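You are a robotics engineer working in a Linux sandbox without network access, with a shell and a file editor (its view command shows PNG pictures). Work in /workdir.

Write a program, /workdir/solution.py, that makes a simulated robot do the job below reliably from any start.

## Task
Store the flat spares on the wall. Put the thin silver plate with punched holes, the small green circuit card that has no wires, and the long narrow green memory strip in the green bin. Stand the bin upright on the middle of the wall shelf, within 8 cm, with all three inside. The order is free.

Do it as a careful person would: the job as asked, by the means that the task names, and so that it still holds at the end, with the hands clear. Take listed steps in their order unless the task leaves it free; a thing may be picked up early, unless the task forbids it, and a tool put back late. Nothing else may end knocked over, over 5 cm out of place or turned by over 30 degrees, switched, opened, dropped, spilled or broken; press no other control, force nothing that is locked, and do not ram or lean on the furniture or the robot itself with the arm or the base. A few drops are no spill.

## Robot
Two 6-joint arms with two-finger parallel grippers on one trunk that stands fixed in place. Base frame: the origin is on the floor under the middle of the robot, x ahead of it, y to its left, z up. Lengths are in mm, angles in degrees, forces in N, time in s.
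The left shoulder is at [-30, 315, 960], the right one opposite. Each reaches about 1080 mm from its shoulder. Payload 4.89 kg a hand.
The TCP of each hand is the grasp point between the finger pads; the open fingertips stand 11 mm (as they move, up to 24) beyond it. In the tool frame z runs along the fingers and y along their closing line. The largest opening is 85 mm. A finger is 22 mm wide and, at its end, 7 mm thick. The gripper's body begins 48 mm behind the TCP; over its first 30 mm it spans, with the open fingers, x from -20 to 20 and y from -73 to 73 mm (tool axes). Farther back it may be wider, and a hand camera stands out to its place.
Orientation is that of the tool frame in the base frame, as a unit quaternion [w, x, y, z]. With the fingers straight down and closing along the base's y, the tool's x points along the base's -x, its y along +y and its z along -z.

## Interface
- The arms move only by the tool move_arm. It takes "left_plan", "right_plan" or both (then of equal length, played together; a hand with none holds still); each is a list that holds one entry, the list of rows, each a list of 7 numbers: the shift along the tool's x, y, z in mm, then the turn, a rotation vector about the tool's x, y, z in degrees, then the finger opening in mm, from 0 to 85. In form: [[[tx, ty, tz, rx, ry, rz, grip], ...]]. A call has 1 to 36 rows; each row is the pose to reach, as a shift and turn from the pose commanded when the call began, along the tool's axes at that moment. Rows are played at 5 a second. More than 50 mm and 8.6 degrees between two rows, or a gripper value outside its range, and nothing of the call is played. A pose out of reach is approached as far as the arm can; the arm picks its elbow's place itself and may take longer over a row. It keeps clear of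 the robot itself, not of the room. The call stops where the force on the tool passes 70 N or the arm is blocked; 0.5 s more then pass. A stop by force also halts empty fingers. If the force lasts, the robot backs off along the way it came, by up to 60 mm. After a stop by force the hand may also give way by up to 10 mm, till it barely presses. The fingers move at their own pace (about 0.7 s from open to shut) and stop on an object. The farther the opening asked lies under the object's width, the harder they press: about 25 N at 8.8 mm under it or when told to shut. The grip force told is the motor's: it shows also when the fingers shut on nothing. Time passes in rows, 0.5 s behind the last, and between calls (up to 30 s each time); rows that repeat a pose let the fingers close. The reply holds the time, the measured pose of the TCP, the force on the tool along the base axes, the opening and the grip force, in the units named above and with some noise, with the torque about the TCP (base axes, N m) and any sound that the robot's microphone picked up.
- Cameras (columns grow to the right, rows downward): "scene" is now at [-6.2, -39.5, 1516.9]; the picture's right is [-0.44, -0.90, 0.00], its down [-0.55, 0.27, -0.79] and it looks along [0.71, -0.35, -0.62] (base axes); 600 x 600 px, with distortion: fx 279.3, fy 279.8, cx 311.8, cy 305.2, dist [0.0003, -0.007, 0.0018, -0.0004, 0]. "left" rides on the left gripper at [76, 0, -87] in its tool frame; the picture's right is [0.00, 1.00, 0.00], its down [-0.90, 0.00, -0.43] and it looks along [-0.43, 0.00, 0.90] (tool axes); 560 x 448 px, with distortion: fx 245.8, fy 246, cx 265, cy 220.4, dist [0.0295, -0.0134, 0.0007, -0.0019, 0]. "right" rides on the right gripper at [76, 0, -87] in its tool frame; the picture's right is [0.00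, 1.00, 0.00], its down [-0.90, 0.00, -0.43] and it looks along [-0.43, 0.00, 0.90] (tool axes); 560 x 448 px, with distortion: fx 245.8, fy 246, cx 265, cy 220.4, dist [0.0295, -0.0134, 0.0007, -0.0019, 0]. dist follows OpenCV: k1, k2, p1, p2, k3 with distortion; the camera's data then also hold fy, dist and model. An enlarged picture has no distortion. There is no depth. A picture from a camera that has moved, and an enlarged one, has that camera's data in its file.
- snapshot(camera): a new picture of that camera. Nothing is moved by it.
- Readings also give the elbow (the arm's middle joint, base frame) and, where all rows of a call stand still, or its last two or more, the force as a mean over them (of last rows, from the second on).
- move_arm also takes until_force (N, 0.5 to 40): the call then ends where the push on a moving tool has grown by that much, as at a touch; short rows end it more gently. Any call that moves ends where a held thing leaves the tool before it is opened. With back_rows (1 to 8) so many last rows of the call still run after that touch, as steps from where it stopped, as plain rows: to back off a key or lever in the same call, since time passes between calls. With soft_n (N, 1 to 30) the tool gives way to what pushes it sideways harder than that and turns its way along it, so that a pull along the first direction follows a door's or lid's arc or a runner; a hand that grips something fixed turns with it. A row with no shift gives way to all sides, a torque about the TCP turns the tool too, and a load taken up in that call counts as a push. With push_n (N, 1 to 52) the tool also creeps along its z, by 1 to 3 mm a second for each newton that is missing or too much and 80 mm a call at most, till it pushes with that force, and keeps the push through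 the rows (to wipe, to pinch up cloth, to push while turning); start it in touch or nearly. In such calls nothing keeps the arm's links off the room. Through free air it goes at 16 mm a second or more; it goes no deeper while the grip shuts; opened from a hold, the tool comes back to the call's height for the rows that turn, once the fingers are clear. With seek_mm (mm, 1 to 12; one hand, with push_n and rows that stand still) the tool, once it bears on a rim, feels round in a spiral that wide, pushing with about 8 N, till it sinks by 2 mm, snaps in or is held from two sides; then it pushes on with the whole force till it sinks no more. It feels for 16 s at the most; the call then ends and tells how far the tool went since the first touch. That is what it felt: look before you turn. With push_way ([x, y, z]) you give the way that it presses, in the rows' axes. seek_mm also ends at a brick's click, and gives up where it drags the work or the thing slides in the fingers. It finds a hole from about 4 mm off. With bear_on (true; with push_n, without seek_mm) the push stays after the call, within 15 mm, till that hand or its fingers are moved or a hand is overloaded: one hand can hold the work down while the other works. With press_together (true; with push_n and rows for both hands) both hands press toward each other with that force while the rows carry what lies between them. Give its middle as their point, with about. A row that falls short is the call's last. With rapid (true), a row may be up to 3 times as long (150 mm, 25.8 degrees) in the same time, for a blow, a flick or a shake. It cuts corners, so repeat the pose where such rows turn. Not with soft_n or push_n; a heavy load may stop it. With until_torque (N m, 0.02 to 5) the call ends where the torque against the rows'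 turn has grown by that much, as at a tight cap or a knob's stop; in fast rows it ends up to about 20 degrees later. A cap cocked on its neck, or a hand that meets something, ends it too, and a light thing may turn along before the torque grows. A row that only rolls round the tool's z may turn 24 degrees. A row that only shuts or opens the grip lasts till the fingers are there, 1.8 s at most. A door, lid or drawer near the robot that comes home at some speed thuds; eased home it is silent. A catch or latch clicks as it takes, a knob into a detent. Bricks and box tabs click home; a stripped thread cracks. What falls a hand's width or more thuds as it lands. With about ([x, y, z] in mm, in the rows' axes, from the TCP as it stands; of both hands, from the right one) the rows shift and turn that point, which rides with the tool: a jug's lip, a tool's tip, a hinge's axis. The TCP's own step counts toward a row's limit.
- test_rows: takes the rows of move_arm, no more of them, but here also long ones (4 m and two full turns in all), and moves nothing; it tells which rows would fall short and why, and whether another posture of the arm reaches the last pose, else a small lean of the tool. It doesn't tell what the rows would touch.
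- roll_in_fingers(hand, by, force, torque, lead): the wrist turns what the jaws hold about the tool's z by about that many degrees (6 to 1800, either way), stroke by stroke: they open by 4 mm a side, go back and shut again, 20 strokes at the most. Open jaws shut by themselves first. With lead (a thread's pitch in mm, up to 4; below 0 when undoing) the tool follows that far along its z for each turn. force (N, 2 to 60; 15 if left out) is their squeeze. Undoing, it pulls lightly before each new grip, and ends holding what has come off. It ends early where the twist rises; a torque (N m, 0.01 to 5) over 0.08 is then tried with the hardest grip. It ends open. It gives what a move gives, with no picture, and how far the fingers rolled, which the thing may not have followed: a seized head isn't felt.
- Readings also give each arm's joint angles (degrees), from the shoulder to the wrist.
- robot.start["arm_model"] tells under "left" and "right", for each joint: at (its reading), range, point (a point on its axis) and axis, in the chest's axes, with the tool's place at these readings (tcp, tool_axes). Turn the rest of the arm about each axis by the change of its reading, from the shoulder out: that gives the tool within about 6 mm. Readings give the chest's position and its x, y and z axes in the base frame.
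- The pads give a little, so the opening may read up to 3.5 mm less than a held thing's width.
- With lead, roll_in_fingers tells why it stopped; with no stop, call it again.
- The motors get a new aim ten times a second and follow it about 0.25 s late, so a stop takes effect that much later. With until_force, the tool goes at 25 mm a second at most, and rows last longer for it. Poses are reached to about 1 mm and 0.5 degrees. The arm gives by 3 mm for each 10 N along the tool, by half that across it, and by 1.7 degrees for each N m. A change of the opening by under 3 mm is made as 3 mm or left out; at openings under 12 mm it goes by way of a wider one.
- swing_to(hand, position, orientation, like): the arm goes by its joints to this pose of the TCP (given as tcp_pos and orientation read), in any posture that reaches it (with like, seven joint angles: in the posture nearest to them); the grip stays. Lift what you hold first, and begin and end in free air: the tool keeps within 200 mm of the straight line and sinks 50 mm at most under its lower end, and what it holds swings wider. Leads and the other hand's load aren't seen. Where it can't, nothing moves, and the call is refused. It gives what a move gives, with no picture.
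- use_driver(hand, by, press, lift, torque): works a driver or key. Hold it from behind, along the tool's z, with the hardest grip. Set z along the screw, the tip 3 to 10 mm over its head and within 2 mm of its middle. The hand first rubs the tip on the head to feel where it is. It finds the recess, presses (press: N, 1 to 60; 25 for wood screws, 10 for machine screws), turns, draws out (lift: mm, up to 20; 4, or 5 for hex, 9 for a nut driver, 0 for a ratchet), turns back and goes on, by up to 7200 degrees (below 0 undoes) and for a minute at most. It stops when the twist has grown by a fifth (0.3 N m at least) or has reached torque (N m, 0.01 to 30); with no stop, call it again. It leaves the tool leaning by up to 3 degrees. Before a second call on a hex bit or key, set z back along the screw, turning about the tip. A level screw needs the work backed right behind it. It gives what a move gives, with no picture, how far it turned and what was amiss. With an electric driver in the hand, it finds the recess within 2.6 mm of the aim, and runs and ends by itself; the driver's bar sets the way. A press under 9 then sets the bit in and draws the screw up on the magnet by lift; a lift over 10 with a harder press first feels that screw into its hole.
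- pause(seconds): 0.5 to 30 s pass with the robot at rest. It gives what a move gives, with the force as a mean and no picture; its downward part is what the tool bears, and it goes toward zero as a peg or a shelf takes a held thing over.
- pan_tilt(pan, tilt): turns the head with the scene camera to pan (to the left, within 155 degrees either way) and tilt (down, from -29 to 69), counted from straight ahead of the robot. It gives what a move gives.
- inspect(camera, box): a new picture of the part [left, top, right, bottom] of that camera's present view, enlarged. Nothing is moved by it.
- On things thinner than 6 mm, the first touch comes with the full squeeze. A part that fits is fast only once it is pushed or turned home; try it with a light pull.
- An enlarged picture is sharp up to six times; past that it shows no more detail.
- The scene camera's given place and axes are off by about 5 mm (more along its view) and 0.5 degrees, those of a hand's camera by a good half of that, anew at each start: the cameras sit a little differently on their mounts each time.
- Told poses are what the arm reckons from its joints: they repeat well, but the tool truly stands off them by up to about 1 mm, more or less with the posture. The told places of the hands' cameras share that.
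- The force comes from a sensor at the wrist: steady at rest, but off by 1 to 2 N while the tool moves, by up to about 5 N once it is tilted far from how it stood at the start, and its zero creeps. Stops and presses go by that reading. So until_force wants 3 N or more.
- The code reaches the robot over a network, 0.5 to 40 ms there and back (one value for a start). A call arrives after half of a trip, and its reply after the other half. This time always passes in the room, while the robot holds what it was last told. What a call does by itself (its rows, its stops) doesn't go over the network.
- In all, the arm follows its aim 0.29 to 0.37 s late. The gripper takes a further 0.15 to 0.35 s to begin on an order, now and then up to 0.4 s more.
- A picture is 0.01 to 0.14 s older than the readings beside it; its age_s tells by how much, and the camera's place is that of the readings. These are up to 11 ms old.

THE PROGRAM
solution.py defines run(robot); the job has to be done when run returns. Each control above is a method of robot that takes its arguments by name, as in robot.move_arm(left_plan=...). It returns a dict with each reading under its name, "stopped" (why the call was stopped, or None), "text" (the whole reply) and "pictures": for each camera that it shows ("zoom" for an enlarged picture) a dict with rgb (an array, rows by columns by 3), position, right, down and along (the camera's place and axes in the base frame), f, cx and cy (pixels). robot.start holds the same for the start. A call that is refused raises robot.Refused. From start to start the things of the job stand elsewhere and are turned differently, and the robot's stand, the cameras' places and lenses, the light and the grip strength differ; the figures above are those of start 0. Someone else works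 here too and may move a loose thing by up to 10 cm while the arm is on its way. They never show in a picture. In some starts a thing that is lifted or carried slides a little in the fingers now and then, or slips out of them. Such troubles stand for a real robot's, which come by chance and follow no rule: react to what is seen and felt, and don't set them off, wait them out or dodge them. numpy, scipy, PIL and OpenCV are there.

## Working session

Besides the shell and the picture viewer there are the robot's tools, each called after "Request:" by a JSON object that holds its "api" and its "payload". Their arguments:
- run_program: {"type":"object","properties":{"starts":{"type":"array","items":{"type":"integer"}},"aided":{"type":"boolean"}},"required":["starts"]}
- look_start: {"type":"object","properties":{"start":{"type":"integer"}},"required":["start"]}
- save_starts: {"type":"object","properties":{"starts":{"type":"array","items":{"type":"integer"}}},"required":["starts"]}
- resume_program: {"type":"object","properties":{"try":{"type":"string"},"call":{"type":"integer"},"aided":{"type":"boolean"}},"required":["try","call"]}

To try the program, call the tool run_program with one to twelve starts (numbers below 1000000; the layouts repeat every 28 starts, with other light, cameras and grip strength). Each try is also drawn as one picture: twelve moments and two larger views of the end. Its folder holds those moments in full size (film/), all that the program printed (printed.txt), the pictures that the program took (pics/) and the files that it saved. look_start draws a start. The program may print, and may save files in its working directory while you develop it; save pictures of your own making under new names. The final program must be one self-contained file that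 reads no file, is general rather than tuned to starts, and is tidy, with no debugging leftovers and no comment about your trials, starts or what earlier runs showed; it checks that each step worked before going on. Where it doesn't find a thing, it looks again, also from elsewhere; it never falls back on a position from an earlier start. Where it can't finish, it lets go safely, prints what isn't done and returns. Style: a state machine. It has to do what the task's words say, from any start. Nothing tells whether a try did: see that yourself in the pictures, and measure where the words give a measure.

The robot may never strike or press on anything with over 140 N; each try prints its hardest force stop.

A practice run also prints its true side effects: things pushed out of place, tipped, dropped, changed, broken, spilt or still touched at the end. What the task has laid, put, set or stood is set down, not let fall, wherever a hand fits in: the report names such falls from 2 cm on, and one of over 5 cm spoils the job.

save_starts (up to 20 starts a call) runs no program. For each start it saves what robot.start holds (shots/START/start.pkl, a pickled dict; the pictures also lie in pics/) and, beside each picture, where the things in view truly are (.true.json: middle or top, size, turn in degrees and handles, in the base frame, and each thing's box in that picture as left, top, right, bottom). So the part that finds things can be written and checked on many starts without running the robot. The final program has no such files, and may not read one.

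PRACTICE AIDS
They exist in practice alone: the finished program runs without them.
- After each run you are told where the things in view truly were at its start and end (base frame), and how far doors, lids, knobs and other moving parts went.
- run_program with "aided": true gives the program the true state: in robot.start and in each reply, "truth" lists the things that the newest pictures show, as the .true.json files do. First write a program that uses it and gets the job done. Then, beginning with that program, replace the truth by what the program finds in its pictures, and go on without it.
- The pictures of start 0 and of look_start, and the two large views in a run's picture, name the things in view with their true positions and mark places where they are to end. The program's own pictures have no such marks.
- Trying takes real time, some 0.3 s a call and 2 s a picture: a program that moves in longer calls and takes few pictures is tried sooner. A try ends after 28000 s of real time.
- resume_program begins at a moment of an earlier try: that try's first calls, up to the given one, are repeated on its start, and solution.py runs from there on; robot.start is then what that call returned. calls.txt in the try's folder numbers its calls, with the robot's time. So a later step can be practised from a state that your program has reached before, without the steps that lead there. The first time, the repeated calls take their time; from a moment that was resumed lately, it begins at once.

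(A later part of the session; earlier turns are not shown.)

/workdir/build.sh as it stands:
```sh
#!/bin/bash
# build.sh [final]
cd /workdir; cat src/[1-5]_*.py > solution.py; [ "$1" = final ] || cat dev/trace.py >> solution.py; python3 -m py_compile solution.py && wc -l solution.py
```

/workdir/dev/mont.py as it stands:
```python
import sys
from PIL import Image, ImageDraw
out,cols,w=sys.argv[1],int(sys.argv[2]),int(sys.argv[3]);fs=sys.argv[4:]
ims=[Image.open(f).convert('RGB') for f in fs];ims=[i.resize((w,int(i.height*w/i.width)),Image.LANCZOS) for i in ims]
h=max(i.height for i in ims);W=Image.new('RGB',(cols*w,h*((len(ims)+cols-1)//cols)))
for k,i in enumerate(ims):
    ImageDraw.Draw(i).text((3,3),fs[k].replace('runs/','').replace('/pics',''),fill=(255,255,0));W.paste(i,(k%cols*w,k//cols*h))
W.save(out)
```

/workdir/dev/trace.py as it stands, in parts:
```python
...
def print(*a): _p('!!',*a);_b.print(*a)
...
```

```bash
cd /workdir && cat runs/036_start3014/printed.txt; awk '{printf "%s:%s%s ", $1,$2,substr($4,1,1)}' runs/036_start3014/calls.txt | fold -w 200; echo; ls runs/036_start3014/pics/*.png | xargs -n1 basename | tr '\n' ' '; python3 dev/mont.py /tmp/m.png 8 200 $(ls runs/036_start3014/pics/*.png | sed -n 20,75p)
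```

```text
The silver plate slipped out of the fingers.
The memory strip lies where no hand gets at it; it is left for later.
The circuit card slipped out of the fingers.
The circuit card slipped out of the fingers.
The circuit card slipped out of the fingers.
The circuit card has taken too many tries; it is left for later.
The circuit card slipped out of the fingers.
The circuit card slipped out of the fingers.
The circuit card slipped out of the fingers.
Done: all three spares are in the bin on the shelf.
1:5.1m 2:5.1t 3:7.3m 4:7.3s 5:11.9m 6:13.0p 7:13.0s 8:23.2t 9:28.2m 10:28.2s 11:29.5t 12:31.9m 13:31.9s 14:33.5t 15:34.5m 16:43.3m 17:46.1m 18:50.5m 19:52.1m 20:54.1m 21:54.2t 22:55.8m 23:55.8s 24:56.
9t 25:57.9m 26:65.0m 27:67.3m 28:67.4t 29:72.4m 30:72.5t 31:73.8m 32:75.2m 33:75.2t 34:76.8m 35:76.8s 36:78.5t 37:80.7m 38:80.7s 39:81.5t 40:83.5m 41:83.5s 42:85.0t 43:86.0m 44:93.8m 45:97.0m 46:101.0
m 47:103.0m 48:105.0m 49:105.0t 50:106.6m 51:106.6s 52:107.5t 53:108.5m 54:115.6m 55:118.4m 56:118.5t 57:123.7m 58:123.7t 59:126.9m 60:126.9s 61:128.2m 62:138.2m 63:139.2m 64:140.8m 65:142.8m 66:142.8
t 67:146.0m 68:146.0s 69:153.0m 70:153.0t 71:157.0m 72:157.0s 73:158.1t 74:159.7m 75:159.7s 76:160.9t 77:164.1m 78:164.1s 79:164.4t 80:166.0m 81:166.0s 82:167.6t 83:170.8m 84:170.8s 85:172.2t 86:173.8
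m 87:173.8s 88:175.0t 89:177.4m 90:177.4s 91:179.1t 92:180.7m 93:188.3m 94:191.3m 95:195.5m 96:197.1m 97:199.1m 98:200.3t 99:201.5m 100:201.5s 101:203.1t 102:204.6m 103:212.4m 104:215.6m 105:220.2m 10
6:222.0m 107:224.0m 108:224.1t 109:229.5m 110:229.5s 111:231.1t 112:232.7m 113:240.4m 114:243.2m 115:245.6m 116:247.2m 117:249.2m 118:249.3t 119:250.9m 120:250.9s 121:251.4t 122:253.1m 123:260.2m 124:
262.6m 125:262.6t 126:264.9m 127:264.9t 128:266.7m 129:269.9m 130:269.9s 131:272.1t 132:274.9m 133:274.9s 134:276.2t 135:279.3m 136:279.3s 137:280.6t 138:282.2m 139:289.9m 140:292.9m 141:295.3m 142:29
6.9m 143:298.9m 144:298.9t 145:300.5m 146:300.5s 147:301.4t 148:302.4m 149:309.5m 150:311.9m 151:312.0t 152:316.5m 153:316.5t 154:319.7m 155:319.7s 156:321.5t 157:323.9m 158:323.9s 159:325.0t 160:328.
2m 161:328.2s 162:329.6t 163:330.6m 164:338.4m 165:341.4m 166:345.4m 167:347.0m 168:349.0m 169:349.0t 170:354.4m 171:354.4s 172:355.8t 173:357.4m 174:365.3m 175:368.1m 176:370.1m 177:371.7m 178:373.7m
 179:373.7t 180:375.3m 181:375.3s 182:376.0t 183:377.0m 184:384.1m 185:386.3m 186:386.3t 187:389.3m 188:389.3t 189:390.7m 190:393.9m 191:393.9s 192:395.8t 193:398.2m 194:398.2s 195:399.2t 196:402.4m 1
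97:402.4s 198:403.8t 199:404.8m 200:412.5m 201:415.7m 202:418.9m 203:420.5m 204:422.5m 205:422.6t 206:425.9m 207:426.0s 208:426.9t 209:429.9m 210:429.9s 211:431.2t 212:432.8m 213:440.4m 214:442.8m 215
:446.9m 216:448.5m 217:450.5m 218:451.3t 219:452.3m 220:452.3s 221:453.5t 222:454.9m 223:462.5m 224:465.4m 225:468.5m 226:470.1m 227:472.1m 228:472.9t 229:474.5m 230:474.5s 231:475.7t 232:476.8m 233:4
84.3m 234:487.1m 235:490.7m 236:492.5m 237:494.5m 238:494.6t 239:500.0m 240:500.0s 241:500.6t 242:501.6m 243:508.6m 244:510.2m 245:510.3t 246:515.3m 247:515.3t 248:518.3m 249:518.3s 250:519.6m 251:528
.2m 252:529.2m 253:530.8m 254:532.6m 255:532.6t 256:535.9m 257:535.9s 258:536.3t 259:538.5m 260:538.5s 261:538.7t 262:542.1m 263:542.1s 264:543.4t 265:545.0m 266:552.7m 267:556.3m 268:558.3m 269:559.9
m 270:561.9m 271:561.9t 272:563.5m 273:563.5s 274:564.1t 275:565.7m 276:572.9m 277:575.2m 278:575.3t 279:577.4m 280:577.4t 281:579.2m 282:582.4m 283:582.4s 284:584.3t 285:587.1m 286:587.1s 287:588.1t 
288:591.2m 289:591.2s 290:592.4t 291:593.4m 292:601.1m 293:604.4m 294:606.8m 295:608.4m 296:610.4m 297:610.4t 298:612.0m 299:612.0s 300:612.6t 301:614.2m 302:621.4m 303:623.8m 304:623.8t 305:628.3m 30
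6:628.3t 307:631.5m 308:631.5s 309:633.5t 310:635.7m 311:635.7s 312:636.6t 313:639.8m 314:639.8s 315:640.9t 316:641.9m 317:649.7m 318:652.7m 319:655.9m 320:657.5m 321:659.5m 322:659.5t 323:664.9m 324:
664.9s 325:666.2t 326:667.8m 327:675.6m 328:678.4m 329:680.4m 330:682.0m 331:684.0m 332:684.0t 333:685.8m 334:685.8s 335:686.4t 336:687.4m 337:694.6m 338:697.0m 339:697.1t 340:700.0m 341:700.0t 342:70
1.6m 343:704.8m 344:704.8s 345:706.8t 346:709.2m 347:709.2s 348:710.2t 349:713.4m 350:713.4s 351:714.7t 352:716.3m 353:724.1m 354:727.3m 355:730.5m 356:732.4m 357:734.4m 358:734.4t 359:739.8m 360:739.
8s 361:741.1t 362:742.7m 363:750.5m 364:753.5m 365:755.5m 366:757.1m 367:759.1m 368:759.2t 369:760.8m 370:760.8s 371:761.4t 372:762.4m 373:769.5m 374:772.0m 375:772.0t 376:776.4m 377:776.4t 378:779.4m
 379:779.4s 380:781.1m 381:789.9m 382:790.9m 383:792.5m 384:794.5m 385:794.5t 386:797.7m 387:797.7s 388:798.2t 389:799.4m 390:799.4s 391:804.6t 392:807.2m 393:807.2s 394:811.4m 395:813.2m 396:817.4m 3
97:821.2m 398:823.2m 399:828.4m 400:830.0m 401:832.2m 402:832.2t 403:835.0m 404:835.0s 405:839.1m 
000_left.png 000_right.png 000_scene.png 005_right.png 009_scene.png 014_left.png 017_left.png 031_left.png 045_left.png 049_left.png 053_left.png 066_left.png 077_left.png 087_left.png 092_right.png 095_right.png 098_right.png 102_right.png 105_right.png 108_right.png 112_right.png 124_right.png 136_right.png 147_right.png 158_right.png 162_right.png 165_right.png 176_right.png 186_right.png 189_right.png 193_right.png 204_right.png 215_right.png 226_right.png 229_right.png 232_right.png 243_right.png 246_right.png 257_right.png 268_right.png 279_right.png 289_right.png 297_right.png 300_right.png 303_right.png 314_right.png 325_right.png 328_right.png 331_right.png 341_right.png 351_right.png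 354_right.png 357_right.png 368_right.png 379_right.png 389_right.png 392_right.png 395_right.png 406_right.png 416_right.png 426_right.png 434_right.png 437_right.png 441_right.png 452_right.png 
```

View /tmp/m.png

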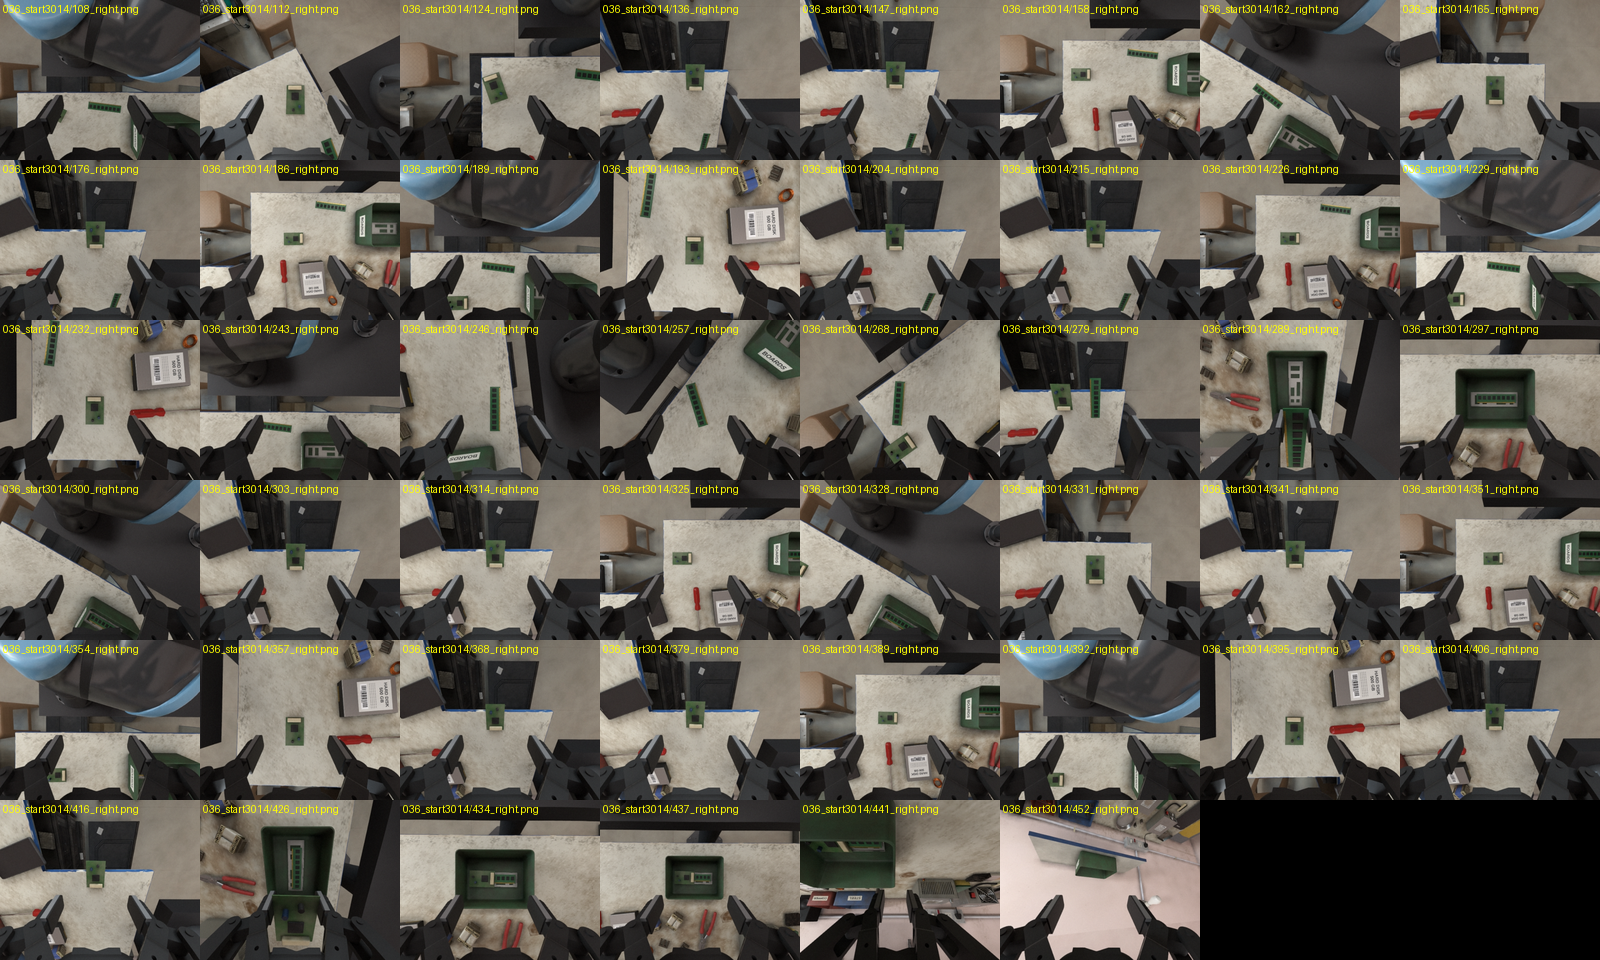

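```bash
cd /workdir && cp solution.py /tmp/final_v8.py && cat > dev/resume_peek.py <<'EOF'

def run(robot):
    _b.print([l for l in robot.start['text'].split('\n') if not l.startswith(('left','chest','head'))])
    r=robot.snapshot(camera='right')
    for t in (r.get('truth') or []):
        if t['name'] in ('scrap card',): _b.print(t)
EOF
./build.sh && cat dev/resume_peek.py >> solution.py
```

```text
1755 solution.py
```

Request:
{"api": "resume_program", "payload": {"try": "036_start3014", "call": 124, "aided": true}}

```text
start 3014: the program ran to its end; ended at 263 s after 1 calls; force stops 0; side effects: scrap card2 is still touched; picture: runs/037_start3014/film.png
truly, at the start (base frame, mm): port plate middle [331.0, 259.0, 761.0], turned 27.0 degrees; board bin middle [380.0, -120.0, 802.0], turned 0.0 degrees; scrap card middle [306.0, -525.0, 766.0], turned 63.0 degrees; memory module middle [288.0, -324.0, 761.0], turned -97.0 degrees; parts shelf top [850.0, -130.0, 1198.0], turned -90.0 degrees
truly, at the end (base frame, mm): port plate middle [383.0, -124.0, 765.0], turned 180.0 degrees; board bin middle [380.0, -120.0, 802.0], turned 0.0 degrees; scrap card middle [358.0, -658.0, 767.0], turned -91.0 degrees; memory module middle [288.0, -324.0, 761.0], turned -97.0 degrees; parts shelf top [850.0, -130.0, 1198.0], turned -90.0 degrees; mobile phone middle [612.0, -706.0, 765.0], turned -71.0 degrees; flat screwdriver middle [633.0, -520.0, 772.0], turned 5.0 degrees; heat sink middle [635.0, -745.0, 526.0], turned -96.0 degrees; hard disk middle [600.0, -405.0, 773.0], turned -84.0 degrees; compact computer power key middle [579.0, -723.0, 430.0], slid to -0.0 (shut 0.0, open 3.0); copper coil middle [573.0, -302.0,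 778.0], turned -70.0 degrees; steel cover middle [794.0, -818.0, 803.0], turned -30.0 degrees; choke core middle [565.0, -292.0, 778.0], turned -70.0 degrees
truly, parts that move: supply rocker switch turns from -11 (shut) to 11 (open) degrees: -11 at the start, -11 to -11 on the way, -11 at the end; scrap scale tare button slides from 0 (shut) to 2 (open) mm: -0 at the start, -0 to -0 on the way, -0 at the end; ctrl key slides from 0 (shut) to 4 (open) mm: -0 at the start, -0 to -0 on the way, -0 at the end; shift key slides from 0 (shut) to 4 (open) mm: -0 at the start, -0 to -0 on the way, -0 at the end; caps key slides from 0 (shut) to 4 (open) mm: -0 at the start, -0 to -0 on the way, -0 at the end; sys key slides from 0 (shut) to 4 (open) mm: -0 at the start, -0 to -0 on the way, -0 at the end; tab key slides from 0 (shut) to 4 (open) mm: -0 at the start, -0 to -0 on the way, -0 at the end; tick key slides from 0 (shut) to 4 (open) mm: -0 at the start, -0 to -0 on the way, -0 at the end
['time: 262.6', 'right_tcp_pos: [357.2, -686.9, 761.4]', 'right_orientation: [0.002, -0.706, 0.708, 0.001]', 'right_ft_force: [0.3, 0.3, 3.1]', 'right_mean force: [0.11, 0.21, 2.22]', 'right_wrist_torque: [-0.01, 0.0, 0.01]', 'right_gripper_width: 54.8', 'right_finger_force: 26.2', 'right_joint angles: [-61.7, 17.3, 0.0, 140.2, 157.4, 89.8, -151.5]', 'right_elbow: [126.2, -528.1, 1366.0]', "right joints allow a turn about the tool's z of: [320.0, -20.0]"]
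{'name': 'scrap card', 'centre': [358.0, -658.0, 767.0], 'size': [85.0, 55.0, 13.0], 'yaw': -91.0, 'tilt': 0, 'foot_top_z': [760.0, 773.0]}
```

Request:
{"api": "resume_program", "payload": {"try": "036_start3014", "call": 126, "aided": true}}

```text
start 3014: the program ran to its end; ended at 267 s after 1 calls; force stops 0; side effects: scrap card2 is still touched; picture: runs/038_start3014/film.png
truly, at the start (base frame, mm): port plate middle [331.0, 259.0, 761.0], turned 27.0 degrees; board bin middle [380.0, -120.0, 802.0], turned 0.0 degrees; scrap card middle [306.0, -525.0, 766.0], turned 63.0 degrees; memory module middle [288.0, -324.0, 761.0], turned -97.0 degrees; parts shelf top [850.0, -130.0, 1198.0], turned -90.0 degrees
truly, at the end (base frame, mm): port plate middle [383.0, -124.0, 765.0], turned 180.0 degrees; board bin middle [380.0, -120.0, 802.0], turned 0.0 degrees; scrap card middle [411.0, -483.0, 958.0], turned -91.0 degrees; memory module middle [288.0, -324.0, 761.0], turned -97.0 degrees; parts shelf top [850.0, -130.0, 1198.0], turned -90.0 degrees; flat screwdriver middle [633.0, -520.0, 772.0], turned 5.0 degrees; hard disk middle [600.0, -405.0, 773.0], turned -84.0 degrees; copper coil middle [573.0, -302.0, 778.0], turned -70.0 degrees; choke core middle [565.0, -292.0, 778.0], turned -70.0 degrees; copper coil middle [565.0, -279.0, 778.0], turned -70.0 degrees; mobile phone middle [612.0, -706.0, 765.0], turned -71.0 degrees; steel yoke middle [594.0, -281.0, 778.0], turned -70.0 degrees; copper coil middle [552.0, -210.0, 778.0], turned -125.0 degrees; choke core middle [556.0, -197.0, 778.0], turned -125.0 degrees; copper winding middle [695.0, -315.0, 765.0], turned -50.0 degrees; copper coil middle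 [566.0, -189.0, 778.0], turned -125.0 degrees
truly, parts that move: compact computer power key slides from 0 (shut) to 3 (open) mm: -0 at the start, -0 to -0 on the way, -0 at the end
['time: 267.4', 'right_tcp_pos: [410.3, -511.1, 953.4]', 'right_orientation: [-0.002, -0.706, 0.708, -0.002]', 'right_ft_force: [0.2, 0.3, -0.5]', 'right_wrist_torque: [-0.06, 0.05, -0.03]', 'right_gripper_width: 54.8', 'right_finger_force: 26.0', 'right_joint angles: [-36.1, -15.7, 0.0, 132.1, 116.5, 90.2, -125.9]', 'right_elbow: [-28.9, -346.1, 1369.1]', "right joints allow a turn about the tool's z of: [300.0, -50.0]"]
{'name': 'scrap card', 'centre': [411.0, -483.0, 958.0], 'size': [85.0, 55.0, 13.0], 'yaw': -91.0, 'tilt': 0, 'foot_top_z': [951.0, 965.0]}
```

```bash
cd /workdir && for s in 3012 3016 3017 3019 3021 3022; do echo "== $s"; python3 - <<EOF
L=[l.split() for l in open('/workdir/runs/036_start$s/calls.txt')]
k=''.join(l[3][0] for l in L)
import re
for m in re.finditer('(?=stmmmtmt)',k):
    i=m.start()+6
    print(L[i][0],round(float(L[i][1])-float(L[i-1][1]),1),k[i+1:i+10])
EOF
done
```

```text
== 3012
29 3.2 tmmstmstm
55 5.1 tmsmmmmmt
97 4.9 tmsmmmmmt
158 4.9 tmsmmmmmt
== 3016
30 4.9 tmsmmmmmt
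63 4.9 tmsmmmmmt
199 3.8 tmmstmstm
225 5.0 tmsmmmmmt
== 3017
39 4.9 tmsmmmmmt
79 4.6 tmsmmmmmt
112 4.9 tmsmmtmms
== 3019
52 4.8 tmsmmmmmt
86 3.9 tmstmstms
111 4.8 tmsmmmmmt
154 4.8 tmsmmmmmt
== 3021
29 4.4 tmstmstms
54 3.0 tmmstmstm
80 4.9 tmsmmmmmt
125 5.1 tmsmmmmmt
168 4.5 tmsmmmmmt
== 3022
39 5.1 tmsmmmmmt
82 4.7 tmsmmmmmt
115 2.1 tmmstmstm
141 4.4 tmsmmmmmt
```

```bash
cd /workdir && cat > dev/resume_peek.py <<'EOF'

def run(robot):
    _b.print([l for l in robot.start['text'].split('\n') if 'tcp_pos' in l or 'width' in l or 'stop' in l or 'time' in l or 'finger' in l])
EOF
./build.sh && cat dev/resume_peek.py >> solution.py
```

```text
1755 solution.py
```

Request:
{"api": "resume_program", "payload": {"try": "036_start3021", "call": 29}}

```text
start 3021: the program ran to its end; ended at 73 s after 0 calls; force stops 0; side effects: none; picture: runs/039_start3021/film.png
truly, at the start (base frame, mm): port plate middle [469.0, 72.0, 761.0], turned -123.0 degrees; board bin middle [380.0, -120.0, 802.0], turned 0.0 degrees; scrap card middle [456.0, -327.0, 766.0], turned 169.0 degrees; memory module middle [296.0, -319.0, 761.0], turned 112.0 degrees; parts shelf top [850.0, -130.0, 1198.0], turned -90.0 degrees
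truly, at the end (base frame, mm): port plate middle [411.0, 138.0, 761.0], turned -90.0 degrees; board bin middle [380.0, -120.0, 802.0], turned 0.0 degrees; scrap card middle [456.0, -327.0, 766.0], turned 169.0 degrees; memory module middle [296.0, -319.0, 761.0], turned 112.0 degrees; parts shelf top [850.0, -130.0, 1198.0], turned -90.0 degrees; thumb screw middle [592.0, 200.0, 849.0], turned -90.0 degrees; supply hood middle [650.0, 150.0, 804.0], turned -90.0 degrees; dead supply board middle [645.0, 150.0, 792.0], turned -90.0 degrees; dead power supply middle [645.0, 150.0, 801.0], turned -90.0 degrees; sponge middle [640.0, 270.0, 776.0]; dust brush middle [550.0, 380.0, 768.0], turned -86.0 degrees; pliers middle [604.0, -78.0, 768.0], turned -15.0 degrees; supply rocker switch middle [674.0, 366.0, 806.0], turned to -11.0 degrees (shut -11.0, open 11.0); sleeved loom middle [639.0, 396.0, 768.0]; choke core middle [556.0, -197.0, 778.0], turned -125.0 degrees; copper coil middle [566.0, -189.0, 778.0], turned -125.0 degrees
truly, parts that move: supply rocker switch turns from -11 (shut) to 11 (open) degrees: -11 at the start, -11 to -11 on the way, -11 at the end
['time: 73.2', 'left_tcp_pos: [219.0, 696.8, 1360.8]', 'left_gripper_width: 85.1', 'left_finger_force: 0.1', 'right_tcp_pos: [379.0, 137.7, 971.3]', 'right_gripper_width: 41.9', 'right_finger_force: 0.0', 'stopped in row 20 (right hand): the held thing left the tool; the commanded pose is now the measured one']
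```

Request:
{"api": "resume_program", "payload": {"try": "036_start3012", "call": 29}}

```text
start 3012: the program ran to its end; ended at 72 s after 0 calls; force stops 0; side effects: none; picture: runs/040_start3012/film.png
truly, at the start (base frame, mm): port plate middle [380.0, -19.0, 761.0], turned 156.0 degrees; board bin middle [380.0, -220.0, 802.0], turned 0.0 degrees; scrap card middle [273.0, -581.0, 766.0], turned 21.0 degrees; memory module middle [455.0, -475.0, 761.0], turned 124.0 degrees; parts shelf top [850.0, -230.0, 1198.0], turned -90.0 degrees
truly, at the end (base frame, mm): port plate middle [415.0, 20.0, 761.0], turned 90.0 degrees; board bin middle [380.0, -220.0, 802.0], turned 0.0 degrees; scrap card middle [273.0, -581.0, 766.0], turned 21.0 degrees; memory module middle [455.0, -475.0, 761.0], turned 124.0 degrees; parts shelf top [850.0, -230.0, 1198.0], turned -90.0 degrees; thumb screw middle [592.0, 100.0, 849.0], turned -90.0 degrees; supply hood middle [650.0, 50.0, 804.0], turned -90.0 degrees; dead supply board middle [645.0, 50.0, 792.0], turned -90.0 degrees; dead power supply middle [645.0, 50.0, 801.0], turned -90.0 degrees; pliers middle [604.0, -178.0, 768.0], turned -15.0 degrees; sponge middle [640.0, 170.0, 776.0]; dust brush middle [550.0, 280.0, 768.0], turned -86.0 degrees; choke core middle [556.0, -297.0, 778.0], turned -125.0 degrees; copper coil middle [566.0, -289.0, 778.0], turned -125.0 degrees; copper coil middle [552.0, -310.0, 778.0], turned -125.0 degrees; sleeved loom middle [639.0, 296.0, 768.0]
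['time: 72.0', 'left_tcp_pos: [219.8, 696.8, 1360.0]', 'left_gripper_width: 85.3', 'left_finger_force: 0.0', 'right_tcp_pos: [378.1, 20.7, 855.2]', 'right_gripper_width: 42.4', 'right_finger_force: 0.1', 'stopped in row 14 (right hand): the held thing left the tool; the commanded pose is now the measured one']
```

```bash
cd /workdir && awk '$1>=72 && $1<=200 {printf "%s:%s%s ", $1,$2,substr($4,1,1)}' runs/036_start3016/calls.txt | fold -w 200; echo; python3 dev/mont.py /tmp/m.png 5 320 $(ls runs/036_start3016/pics/*.png | sed -n 16,35p)
```

```text
72:162.1t 73:165.4m 74:165.4s 75:166.2t 76:168.9m 77:168.9s 78:169.9t 79:172.6m 80:172.6s 81:174.3t 82:175.4m 83:183.3m 84:185.8m 85:192.7m 86:194.4m 87:196.6m 88:197.6t 89:198.7m 90:198.7s 91:200.3t 
92:201.4m 93:209.1m 94:212.9m 95:215.0m 96:216.7m 97:218.9m 98:219.6t 99:220.8m 100:220.8s 101:222.1t 102:223.8m 103:231.6m 104:234.3m 105:237.5m 106:239.2m 107:241.3m 108:242.2t 109:243.9m 110:244.0s
 111:245.4t 112:247.2m 113:254.9m 114:257.4m 115:259.9m 116:261.6m 117:263.7m 118:264.4t 119:265.5m 120:265.6s 121:266.7t 122:268.5m 123:276.3m 124:279.9m 125:282.4m 126:284.1m 127:286.2m 128:287.1t 1
29:288.9m 130:288.9s 131:290.2t 132:292.0m 133:299.8m 134:303.0m 135:305.5m 136:307.2m 137:309.3m 138:310.1t 139:311.9m 140:311.9s 141:313.6t 142:314.7m 143:322.4m 144:325.8m 145:328.3m 146:330.2m 147
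:332.5m 148:333.2t 149:334.4m 150:334.4s 151:335.5t 152:337.2m 153:345.0m 154:347.2m 155:349.7m 156:351.4m 157:353.5m 158:354.2t 159:355.4m 160:355.4s 161:356.6t 162:358.4m 163:366.2m 164:369.3m 165:3
71.8m 166:373.5m 167:375.6m 168:376.3t 169:377.4m 170:377.5s 171:378.7t 172:379.8m 173:387.6m 174:391.1m 175:393.7m 176:395.4m 177:397.5m 178:397.6t 179:403.3m 180:403.3s 181:403.5t 182:405.6m 183:405
.7s 184:406.9t 185:408.6m 186:416.4m 187:419.5m 188:421.6m 189:423.4m 190:425.5m 191:425.5t 192:427.3m 193:427.4s 194:428.0t 195:429.8m 196:436.9m 197:438.9m 198:438.9t 199:442.7m 200:442.8t 
```

View /tmp/m.png

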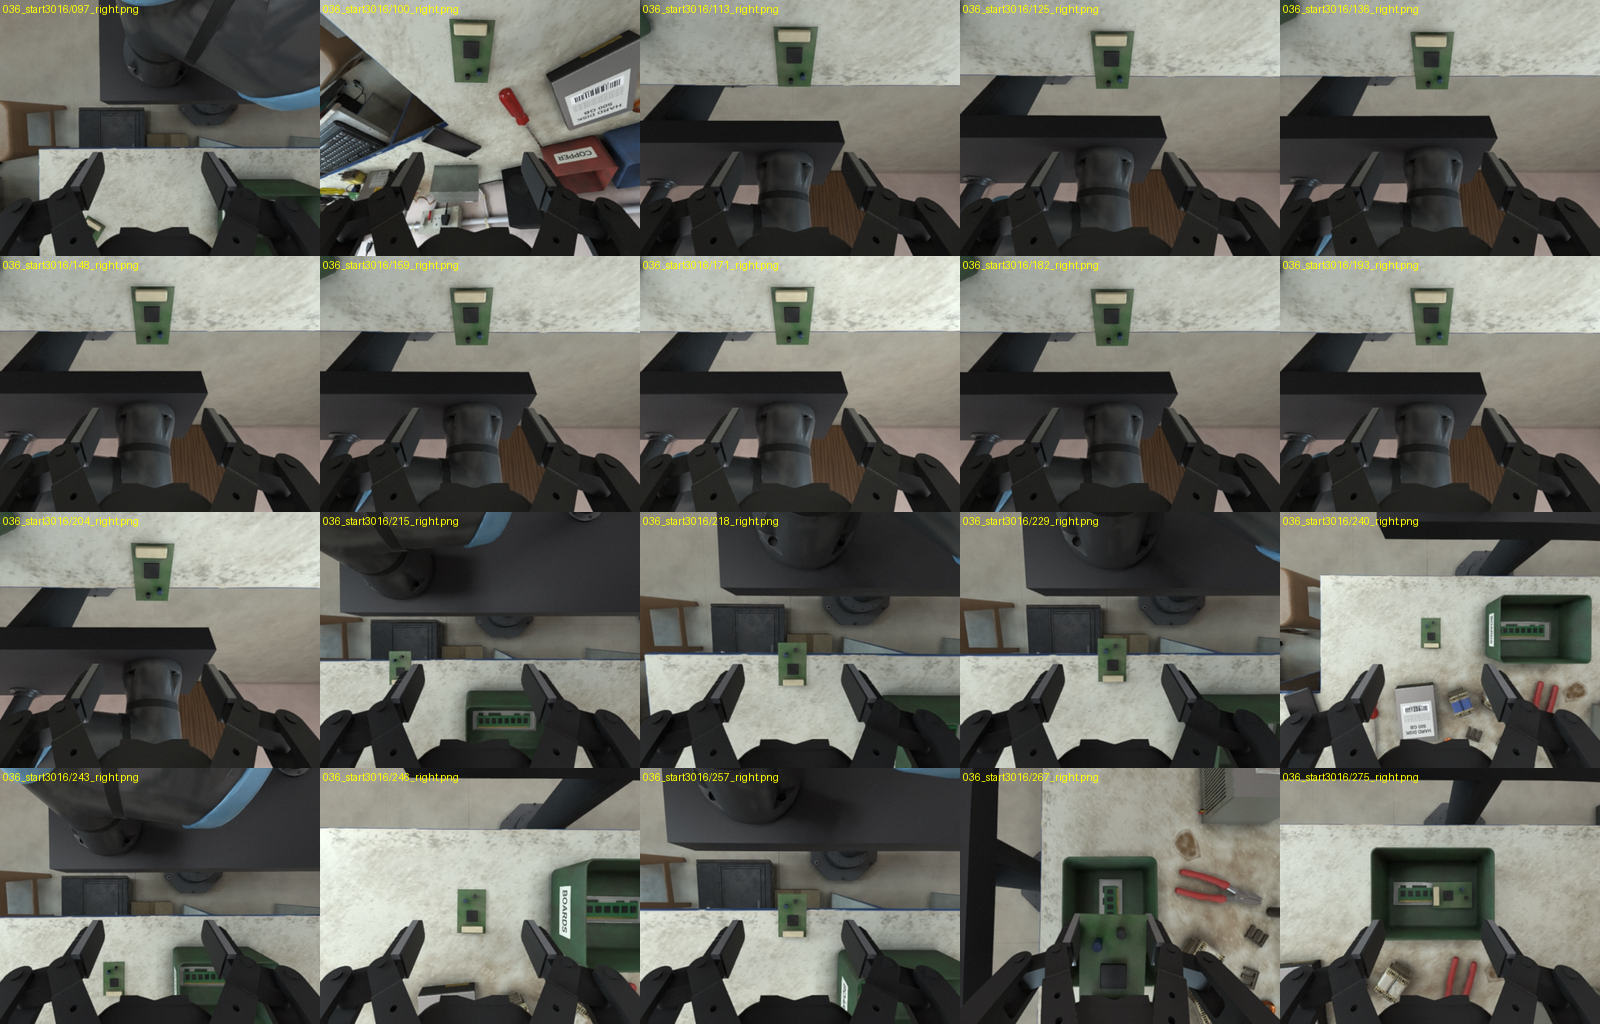

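```bash
cd /workdir && ./build.sh
```

```text
1755 solution.py
```

Request:
{"api": "run_program", "payload": {"starts": [3014,3016], "aided": true}}

```text
start 3014: the program ran to its end; ended at 339 s after 159 calls; force stops 0; side effects: none; picture: runs/041_start3014/film.png
truly, at the start (base frame, mm): port plate middle [331.0, 259.0, 761.0], turned 27.0 degrees; board bin middle [380.0, -120.0, 802.0], turned 0.0 degrees; scrap card middle [306.0, -525.0, 766.0], turned 63.0 degrees; memory module middle [288.0, -324.0, 761.0], turned -97.0 degrees; parts shelf top [850.0, -130.0, 1198.0], turned -90.0 degrees
truly, at the end (base frame, mm): port plate middle [842.0, -130.0, 1203.0], turned -2.0 degrees; board bin middle [841.0, -130.0, 1240.0], turned -1.0 degrees; scrap card middle [841.0, -171.0, 1211.0], turned -92.0 degrees; memory module middle [842.0, -119.0, 1214.0], turned -92.0 degrees
truly, parts that move: supply rocker switch turns from -11 (shut) to 11 (open) degrees: -11 at the start, -11 to -11 on the way, -11 at the end; scrap scale tare button slides from 0 (shut) to 2 (open) mm: -0 at the start, -0 to -0 on the way, -0 at the end; ctrl key slides from 0 (shut) to 4 (open) mm: -0 at the start, -0 to -0 on the way, -0 at the end; shift key slides from 0 (shut) to 4 (open) mm: -0 at the start, -0 to -0 on the way, -0 at the end; caps key slides from 0 (shut) to 4 (open) mm: -0 at the start, -0 to -0 on the way, -0 at the end; sys key slides from 0 (shut) to 4 (open) mm: -0 at the start, -0 to -0 on the way, -0 at the end; tab key slides from 0 (shut) to 4 (open) mm: -0 at the start, -0 to -0 on the way, -0 at the end; compact computer power key slides from 0 (shut) to 3 (open) mm: -0 at the start, -0 to -0 on the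 way, -0 at the end
The memory strip lies where no hand gets at it; it is left for later.
Done: all three spares are in the bin on the shelf.
findS surv chooP measE apprP shifP apprP gripP carrP layP checP chooP measE apprP findE apprP chooP measE apprP shifP apprP shifP apprP gripP carrP layP checP chooP measE apprP shifP apprP shifP apprP gripP carrP layP checP chooP checC apprB gripB carrB stanB checB fini

start 3016: the program ran to its end; ended at 587 s after 275 calls; force stops 0; side effects: none; picture: runs/041_start3016/film.png
truly, at the start (base frame, mm): port plate middle [397.0, 229.0, 761.0], turned -77.0 degrees; board bin middle [430.0, -170.0, 802.0], turned 0.0 degrees; scrap card middle [498.0, -598.0, 766.0], turned -33.0 degrees; memory module middle [355.0, -410.0, 761.0], turned 149.0 degrees; parts shelf top [900.0, -180.0, 1198.0], turned -90.0 degrees
truly, at the end (base frame, mm): port plate middle [898.0, -184.0, 1203.0], turned 180.0 degrees; board bin middle [895.0, -179.0, 1240.0], turned 0.0 degrees; scrap card middle [897.0, -138.0, 1214.0], turned 89.0 degrees; memory module middle [897.0, -186.0, 1206.0], turned 90.0 degrees
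truly, parts that move: supply rocker switch turns from -11 (shut) to 11 (open) degrees: -11 at the start, -11 to -11 on the way, -11 at the end; scrap scale tare button slides from 0 (shut) to 2 (open) mm: -0 at the start, -0 to -0 on the way, -0 at the end; supply fan wheel turns from 0 (shut) to 360 (open) degrees: 0 at the start, 0 to 0 on the way, 0 at the end
The circuit card has taken too many tries; it is left for later.
The circuit card slipped out of the fingers.
Done: all three spares are in the bin on the shelf.
findS surv chooP measE apprP shifP apprP apprP shifP apprP gripP carrP layP checP chooP measE apprP shifP apprP gripP carrP layP checP chooP measE apprP shifP apprP shifP apprP shifP apprP shifP apprP shifP apprP shifP apprP shifP apprP shifP apprP shifP apprP shifP chooP measE apprP shifP apprP gripP carrP findP measE apprP shifP apprP gripP carrP layP checP chooP checC apprB gripB carrB stanB checB fini
```

```bash
cd /workdir && grep -n "find_edge\|identify" runs/041_start3016/trace.txt | cut -c1-170; sed -n '/== measure_edge circuit/,+42p' runs/041_start3016/trace.txt | head -44 | cut -c1-150; echo; grep -n "find_edge\|identify\|== shift\|== grip" runs/041_start3014/trace.txt | cut -c1-170
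```

```text
15:    find_edge  [275.8, -177.7, 735.5] yaw -90.2 score 0.41 stretch [-370.0, 280.0]
28:    find_edge  [286.3, -177.7, 735.5] yaw -90.0 score 0.22 stretch [-370.0, 120.0]
34:    identify silver plate [400.3, 231.6, 760.3] yaw 13.0 score 0.89 ERR [3.3, 2.6, 0.3] 0.0 tilt 0
47:    identify silver plate [364.7, 153.7, 760.3] yaw 13.6 score 0.88 ERR [3.7, 2.7, 0.3] -0.4 tilt 0
53:    identify silver plate [364.3, 153.6, 760.0] yaw 13.8 score 0.89 ERR [3.3, 2.6, -0.0] -0.2 tilt 0
64:    find_edge  [281.8, -177.7, 759.7] yaw -90.0 score 0.35 stretch [-370.0, -10.0]
67:    identify silver plate [304.9, 103.4, 759.7] yaw -0.2 score 0.86 ERR [4.9, 1.4, -0.3] -0.2 tilt 0
97:    find_edge  [281.3, -177.7, 759.7] yaw -90.0 score 0.22 stretch [-280.0, 260.0]
103:    identify memory strip [358.6, -409.0, 757.7] yaw 509.0 score 0.88 ERR [3.6, 1.0, -2.3] -0.0 tilt 0
114:    find_edge  [281.8, -177.7, 759.9] yaw -90.0 score 0.28 stretch [-140.0, 370.0]
117:    identify memory strip [302.2, -354.6, 760.1] yaw 178.5 score 0.88 ERR [2.2, 2.4, 0.1] -0.5 tilt 0
147:    find_edge  [282.3, -177.7, 759.9] yaw -90.0 score 0.21 stretch [-165.0, 370.0]
153:    identify circuit card [502.0, -598.7, 760.5] yaw 327.9 score 0.89 ERR [4.0, -0.7, 0.5] 0.9 tilt 0
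166:    identify circuit card [419.1, -522.5, 760.4] yaw 191.7 score 0.87 ERR [-2.9, -0.5, 0.4] 0.7 tilt 0
179:    identify circuit card [293.3, -439.0, 757.9] yaw 180.2 score 0.89 ERR [-3.7, -1.0, -2.1] 0.2 tilt 0
192:    identify circuit card [296.6, -414.8, 759.4] yaw 180.2 score 0.89 ERR [-3.4, 0.2, -0.6] 0.2 tilt 0
205:    identify circuit card [294.2, -438.4, 757.8] yaw 180.2 score 0.89 ERR [-3.8, -0.4, -2.2] 0.2 tilt 0
218:    identify circuit card [295.0, -417.7, 758.3] yaw 180.4 score 0.89 ERR [-4.0, -0.7, -1.7] 0.4 tilt 0
231:    identify circuit card [293.3, -438.3, 758.5] yaw 180.2 score 0.89 ERR [-3.7, -0.3, -1.5] 0.2 tilt 0
244:    identify circuit card [294.6, -418.3, 757.8] yaw 179.9 score 0.89 ERR [-3.4, -0.3, -2.2] -0.1 tilt 0
257:    identify circuit card [294.1, -438.3, 757.7] yaw 179.4 score 0.89 ERR [-3.9, -0.3, -2.3] 0.4 tilt 0
270:    identify circuit card [294.3, -418.2, 758.8] yaw 179.8 score 0.89 ERR [-3.7, -0.2, -1.2] -0.2 tilt 0
283:    find_edge  [281.8, -177.7, 759.8] yaw -90.0 score 0.24 stretch [-350.0, 195.0]
287:    find_edge  [281.3, -177.7, 759.8] yaw -90.0 score 0.23 stretch [-60.0, 370.0]
290:    identify circuit card [305.7, -435.6, 753.4] yaw 181.4 score 0.87 ERR [6.7, 1.4, -6.6] 0.4 tilt 0
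301:    find_edge  [281.8, -177.7, 759.9] yaw -90.0 score 0.23 stretch [-85.0, 370.0]
304:    identify circuit card [295.0, -415.1, 752.9] yaw 180.0 score 0.86 ERR [7.0, 1.9, -7.1] -0.0 tilt 0
323:    find_edge  [281.3, -177.7, 759.9] yaw -90.0 score 0.23 stretch [-290.0, 255.0]
329:    identify circuit card [362.7, -412.9, 758.0] yaw 179.8 score 0.88 ERR [4.7, 2.1, -2.0] -0.2 tilt 0
340:    find_edge  [280.8, -177.7, 759.7] yaw -89.8 score 0.25 stretch [-80.0, 370.0]
343:    identify circuit card [296.0, -415.9, 752.0] yaw 180.3 score 0.86 ERR [7.0, 2.1, -8.0] 0.3 tilt 0
378:    identify silver plate none
380:    identify silver plate none
382:    identify memory strip none
383:    identify memory strip none
== measure_edge circuit card cpu 21
     97 t200.8 r n10 [253.9, -433.0, 1010.5] F[0.1, 0.3, -1.7] w85.1/0.0
     98 snapshot #15
    find_edge  [282.3, -177.7, 759.9] yaw -90.0 score 0.21 stretch [-165.0, 370.0]
== approach_part circuit card cpu 22
     100 t204.6 r n10 [512.0, -607.8, 918.9] F[-0.1, -0.3, 2.2] w85.1/0.1
     101 snapshot #16
    fit_bin_outline  [433.4, -169.5, 759.9] yaw 90.3 score 0.00 ERR [3.4, 1.5, -0.1] 0.3 tilt 0
    fit circuit card [501.9, -598.8, 760.5] yaw 328.0 score 0.77 ERR [3.9, -0.8, 0.5] 1.0 tilt 0
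    identify circuit card [502.0, -598.7, 760.5] yaw 327.9 score 0.89 ERR [4.0, -0.7, 0.5] 0.9 tilt 0
== shift_part circuit card cpu 24
     103 t207.8 r n2 [505.1, -600.5, 919.9] F[0.0, -0.9, 2.2] w71.2/0.1
     104 t215.8 r n24 [504.7, -601.0, 778.7] F[0.1, -0.6, 2.3] w71.2/0.1 stopped in row 19 (right hand): touch
     105 t218.6 r n6 [505.0, -600.9, 782.8] F[-0.1, -1.0, 2.4] w54.7/19.1
     106 t223.4 r n35 [408.6, -517.9, 785.6] F[-0.1, 0.2, -2.1] w47.7/0.2 stopped in row 22 (right hand): the held thing left the tool; the commanded
     107 t225.1 r n3 [408.4, -517.9, 785.6] F[-0.2, 0.0, -2.0] w71.5/0.1
     108 t227.2 r n7 [408.5, -517.4, 919.7] F[-0.1, -0.2, -2.4] w71.5/0.1
== approach_part circuit card cpu 24
     110 t229.3 r n2 [408.0, -518.4, 919.7] F[-0.2, -0.2, -1.9] w85.1/0.0
     111 snapshot #17
    fit_bin_outline  [389.0, -151.0, 760.4] yaw 111.5 score 0.07 ERR [-41.0, 20.0, 0.4] 21.5 tilt 0
    fit circuit card [419.1, -522.4, 760.4] yaw 191.8 score 0.75 ERR [-2.9, -0.4, 0.4] 0.8 tilt 0
    identify circuit card [419.1, -522.5, 760.4] yaw 191.7 score 0.87 ERR [-2.9, -0.5, 0.4] 0.7 tilt 0
== shift_part circuit card cpu 26
     113 t232.0 r n3 [415.7, -523.0, 918.8] F[-0.4, 0.2, -1.6] w71.2/0.1
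     114 t239.7 r n24 [416.2, -523.5, 778.9] F[-0.1, 0.3, 0.1] w71.5/0.3 stopped in row 17 (right hand): touch
     115 t243.1 r n6 [417.0, -522.3, 783.0] F[1.6, 1.9, 5.3] w54.7/20.5
     116 t247.2 r n17 [292.9, -438.4, 784.3] F[-0.1, 0.0, -1.5] w54.7/19.4
     117 t248.9 r n3 [292.9, -438.2, 783.4] F[-0.5, 0.2, -1.5] w71.5/0.0
     118 t251.1 r n7 [292.5, -438.3, 919.9] F[-0.1, 0.7, -2.2] w71.5/0.1
== approach_part circuit card cpu 26
     120 t252.9 r n2 [292.5, -438.4, 919.8] F[-0.1, 0.0, -1.9] w85.1/0.0
     121 snapshot #18
    fit_bin_outline  [433.4, -169.5, 759.6] yaw 90.3 score 0.00 ERR [3.4, 1.5, -0.4] 0.3 tilt 0
    fit circuit card [293.4, -438.9, 757.9] yaw 180.2 score 0.83 ERR [-3.6, -0.9, -2.1] 0.2 tilt 0
    identify circuit card [293.3, -439.0, 757.9] yaw 180.2 score 0.89 ERR [-3.7, -1.0, -2.1] 0.2 tilt 0
== shift_part circuit card cpu 28
     123 t256.0 r n2 [302.0, -439.3, 919.2] F[-0.7, 0.1, -1.4] w71.2/0.1
     124 t263.9 r n24 [302.0, -439.3, 778.9] F[0.3, 0.2, -0.5] w71.5/0.2 stopped in row 18 (right hand): touch
     125 t267.5 r n6 [302.9, -439.5, 782.9] F[0.8, 1.7, 5.0] w54.7/15.3
     126 t270.7 r n9 [304.1, -417.6, 785.2] F[-0.3, -0.4, 0.1] w48.0/1.8 stopped in row 9 (right hand): the held thing left the tool; the commanded 
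     127 t272.4 r n3 [304.1, -417.6, 785.2] F[-0.2, 0.2, -1.7] w71.2/0.1
     128 t274.5 r n7 [303.8, -417.2, 919.3] F[-0.4, 0.2, -1.8] w71.2/0.1
== measure_edge circuit card cpu 42

15:    find_edge  [225.0, -123.2, 754.3] yaw -89.9 score 0.46 stretch [-370.0, 335.0]
28:    find_edge  [230.5, -123.3, 754.3] yaw -90.5 score 0.21 stretch [-350.0, 140.0]
34:    identify silver plate [332.4, 259.5, 766.3] yaw 116.6 score 0.85 ERR [1.4, 0.5, 6.3] -0.4 tilt 0
35:== shift_part silver plate cpu 12
45:    find_edge  [228.0, -123.3, 759.2] yaw -90.5 score 0.36 stretch [-370.0, -5.0]
48:    identify silver plate [251.6, 157.9, 767.7] yaw 177.7 score 0.84 ERR [-2.4, 1.9, 7.7] -1.3 tilt 0
49:== grip_part silver plate cpu 13
74:    find_edge  [232.5, -123.3, 759.2] yaw -90.3 score 0.25 stretch [-305.0, 235.0]
80:    identify memory strip [288.6, -322.6, 762.8] yaw 262.4 score 0.89 ERR [0.6, 1.4, 2.8] -0.6 tilt 0
84:    find_edge  none
87:    find_edge  [378.7, -671.6, 759.2] yaw -0.7 score 0.15 stretch [-140.0, 175.0]
93:    identify memory strip [289.3, -323.3, 762.9] yaw 262.2 score 0.89 ERR [1.3, 0.7, 2.9] -0.8 tilt 0
99:    find_edge  [233.0, -123.3, 759.2] yaw -90.3 score 0.21 stretch [-185.0, 355.0]
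105:    identify circuit card [307.4, -522.5, 764.1] yaw 422.9 score 0.88 ERR [1.4, 2.5, 4.1] -0.1 tilt 0
106:== shift_part circuit card cpu 22
116:    find_edge  [378.7, -670.1, 759.6] yaw -0.5 score 0.23 stretch [-150.0, 175.0]
119:    identify circuit card [328.4, -646.6, 759.4] yaw 269.6 score 0.88 ERR [-0.6, 5.4, -0.6] 0.6 tilt 0
120:== shift_part circuit card cpu 23
130:    find_edge  [378.7, -670.6, 759.4] yaw -0.5 score 0.24 stretch [-150.0, 175.0]
133:    identify circuit card [358.3, -655.0, 759.3] yaw 269.2 score 0.87 ERR [-0.7, 4.0, -0.7] 0.2 tilt 0
134:== grip_part circuit card cpu 24
159:    find_edge  [232.5, -123.3, 759.4] yaw -90.5 score 0.24 stretch [-305.0, 235.0]
165:    identify memory strip [287.3, -321.8, 763.5] yaw 262.4 score 0.89 ERR [-0.7, 2.2, 3.5] -0.6 tilt 0
166:== shift_part memory strip cpu 28
178:    identify memory strip [415.5, -554.9, 763.7] yaw 262.0 score 0.89 ERR [-0.5, 2.1, 3.7] -0.0 tilt 0
179:== shift_part memory strip cpu 30
189:    find_edge  [378.7, -670.1, 759.6] yaw -0.5 score 0.27 stretch [-150.0, 175.0]
192:    identify memory strip [396.4, -652.6, 765.0] yaw 268.7 score 0.87 ERR [-1.6, 0.4, 5.0] -0.3 tilt 0
193:== grip_part memory strip cpu 30
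226:    identify circuit card none
227:    identify circuit card none
229:    identify silver plate none
231:    identify silver plate none
236:== grip_bin  cpu 37
```

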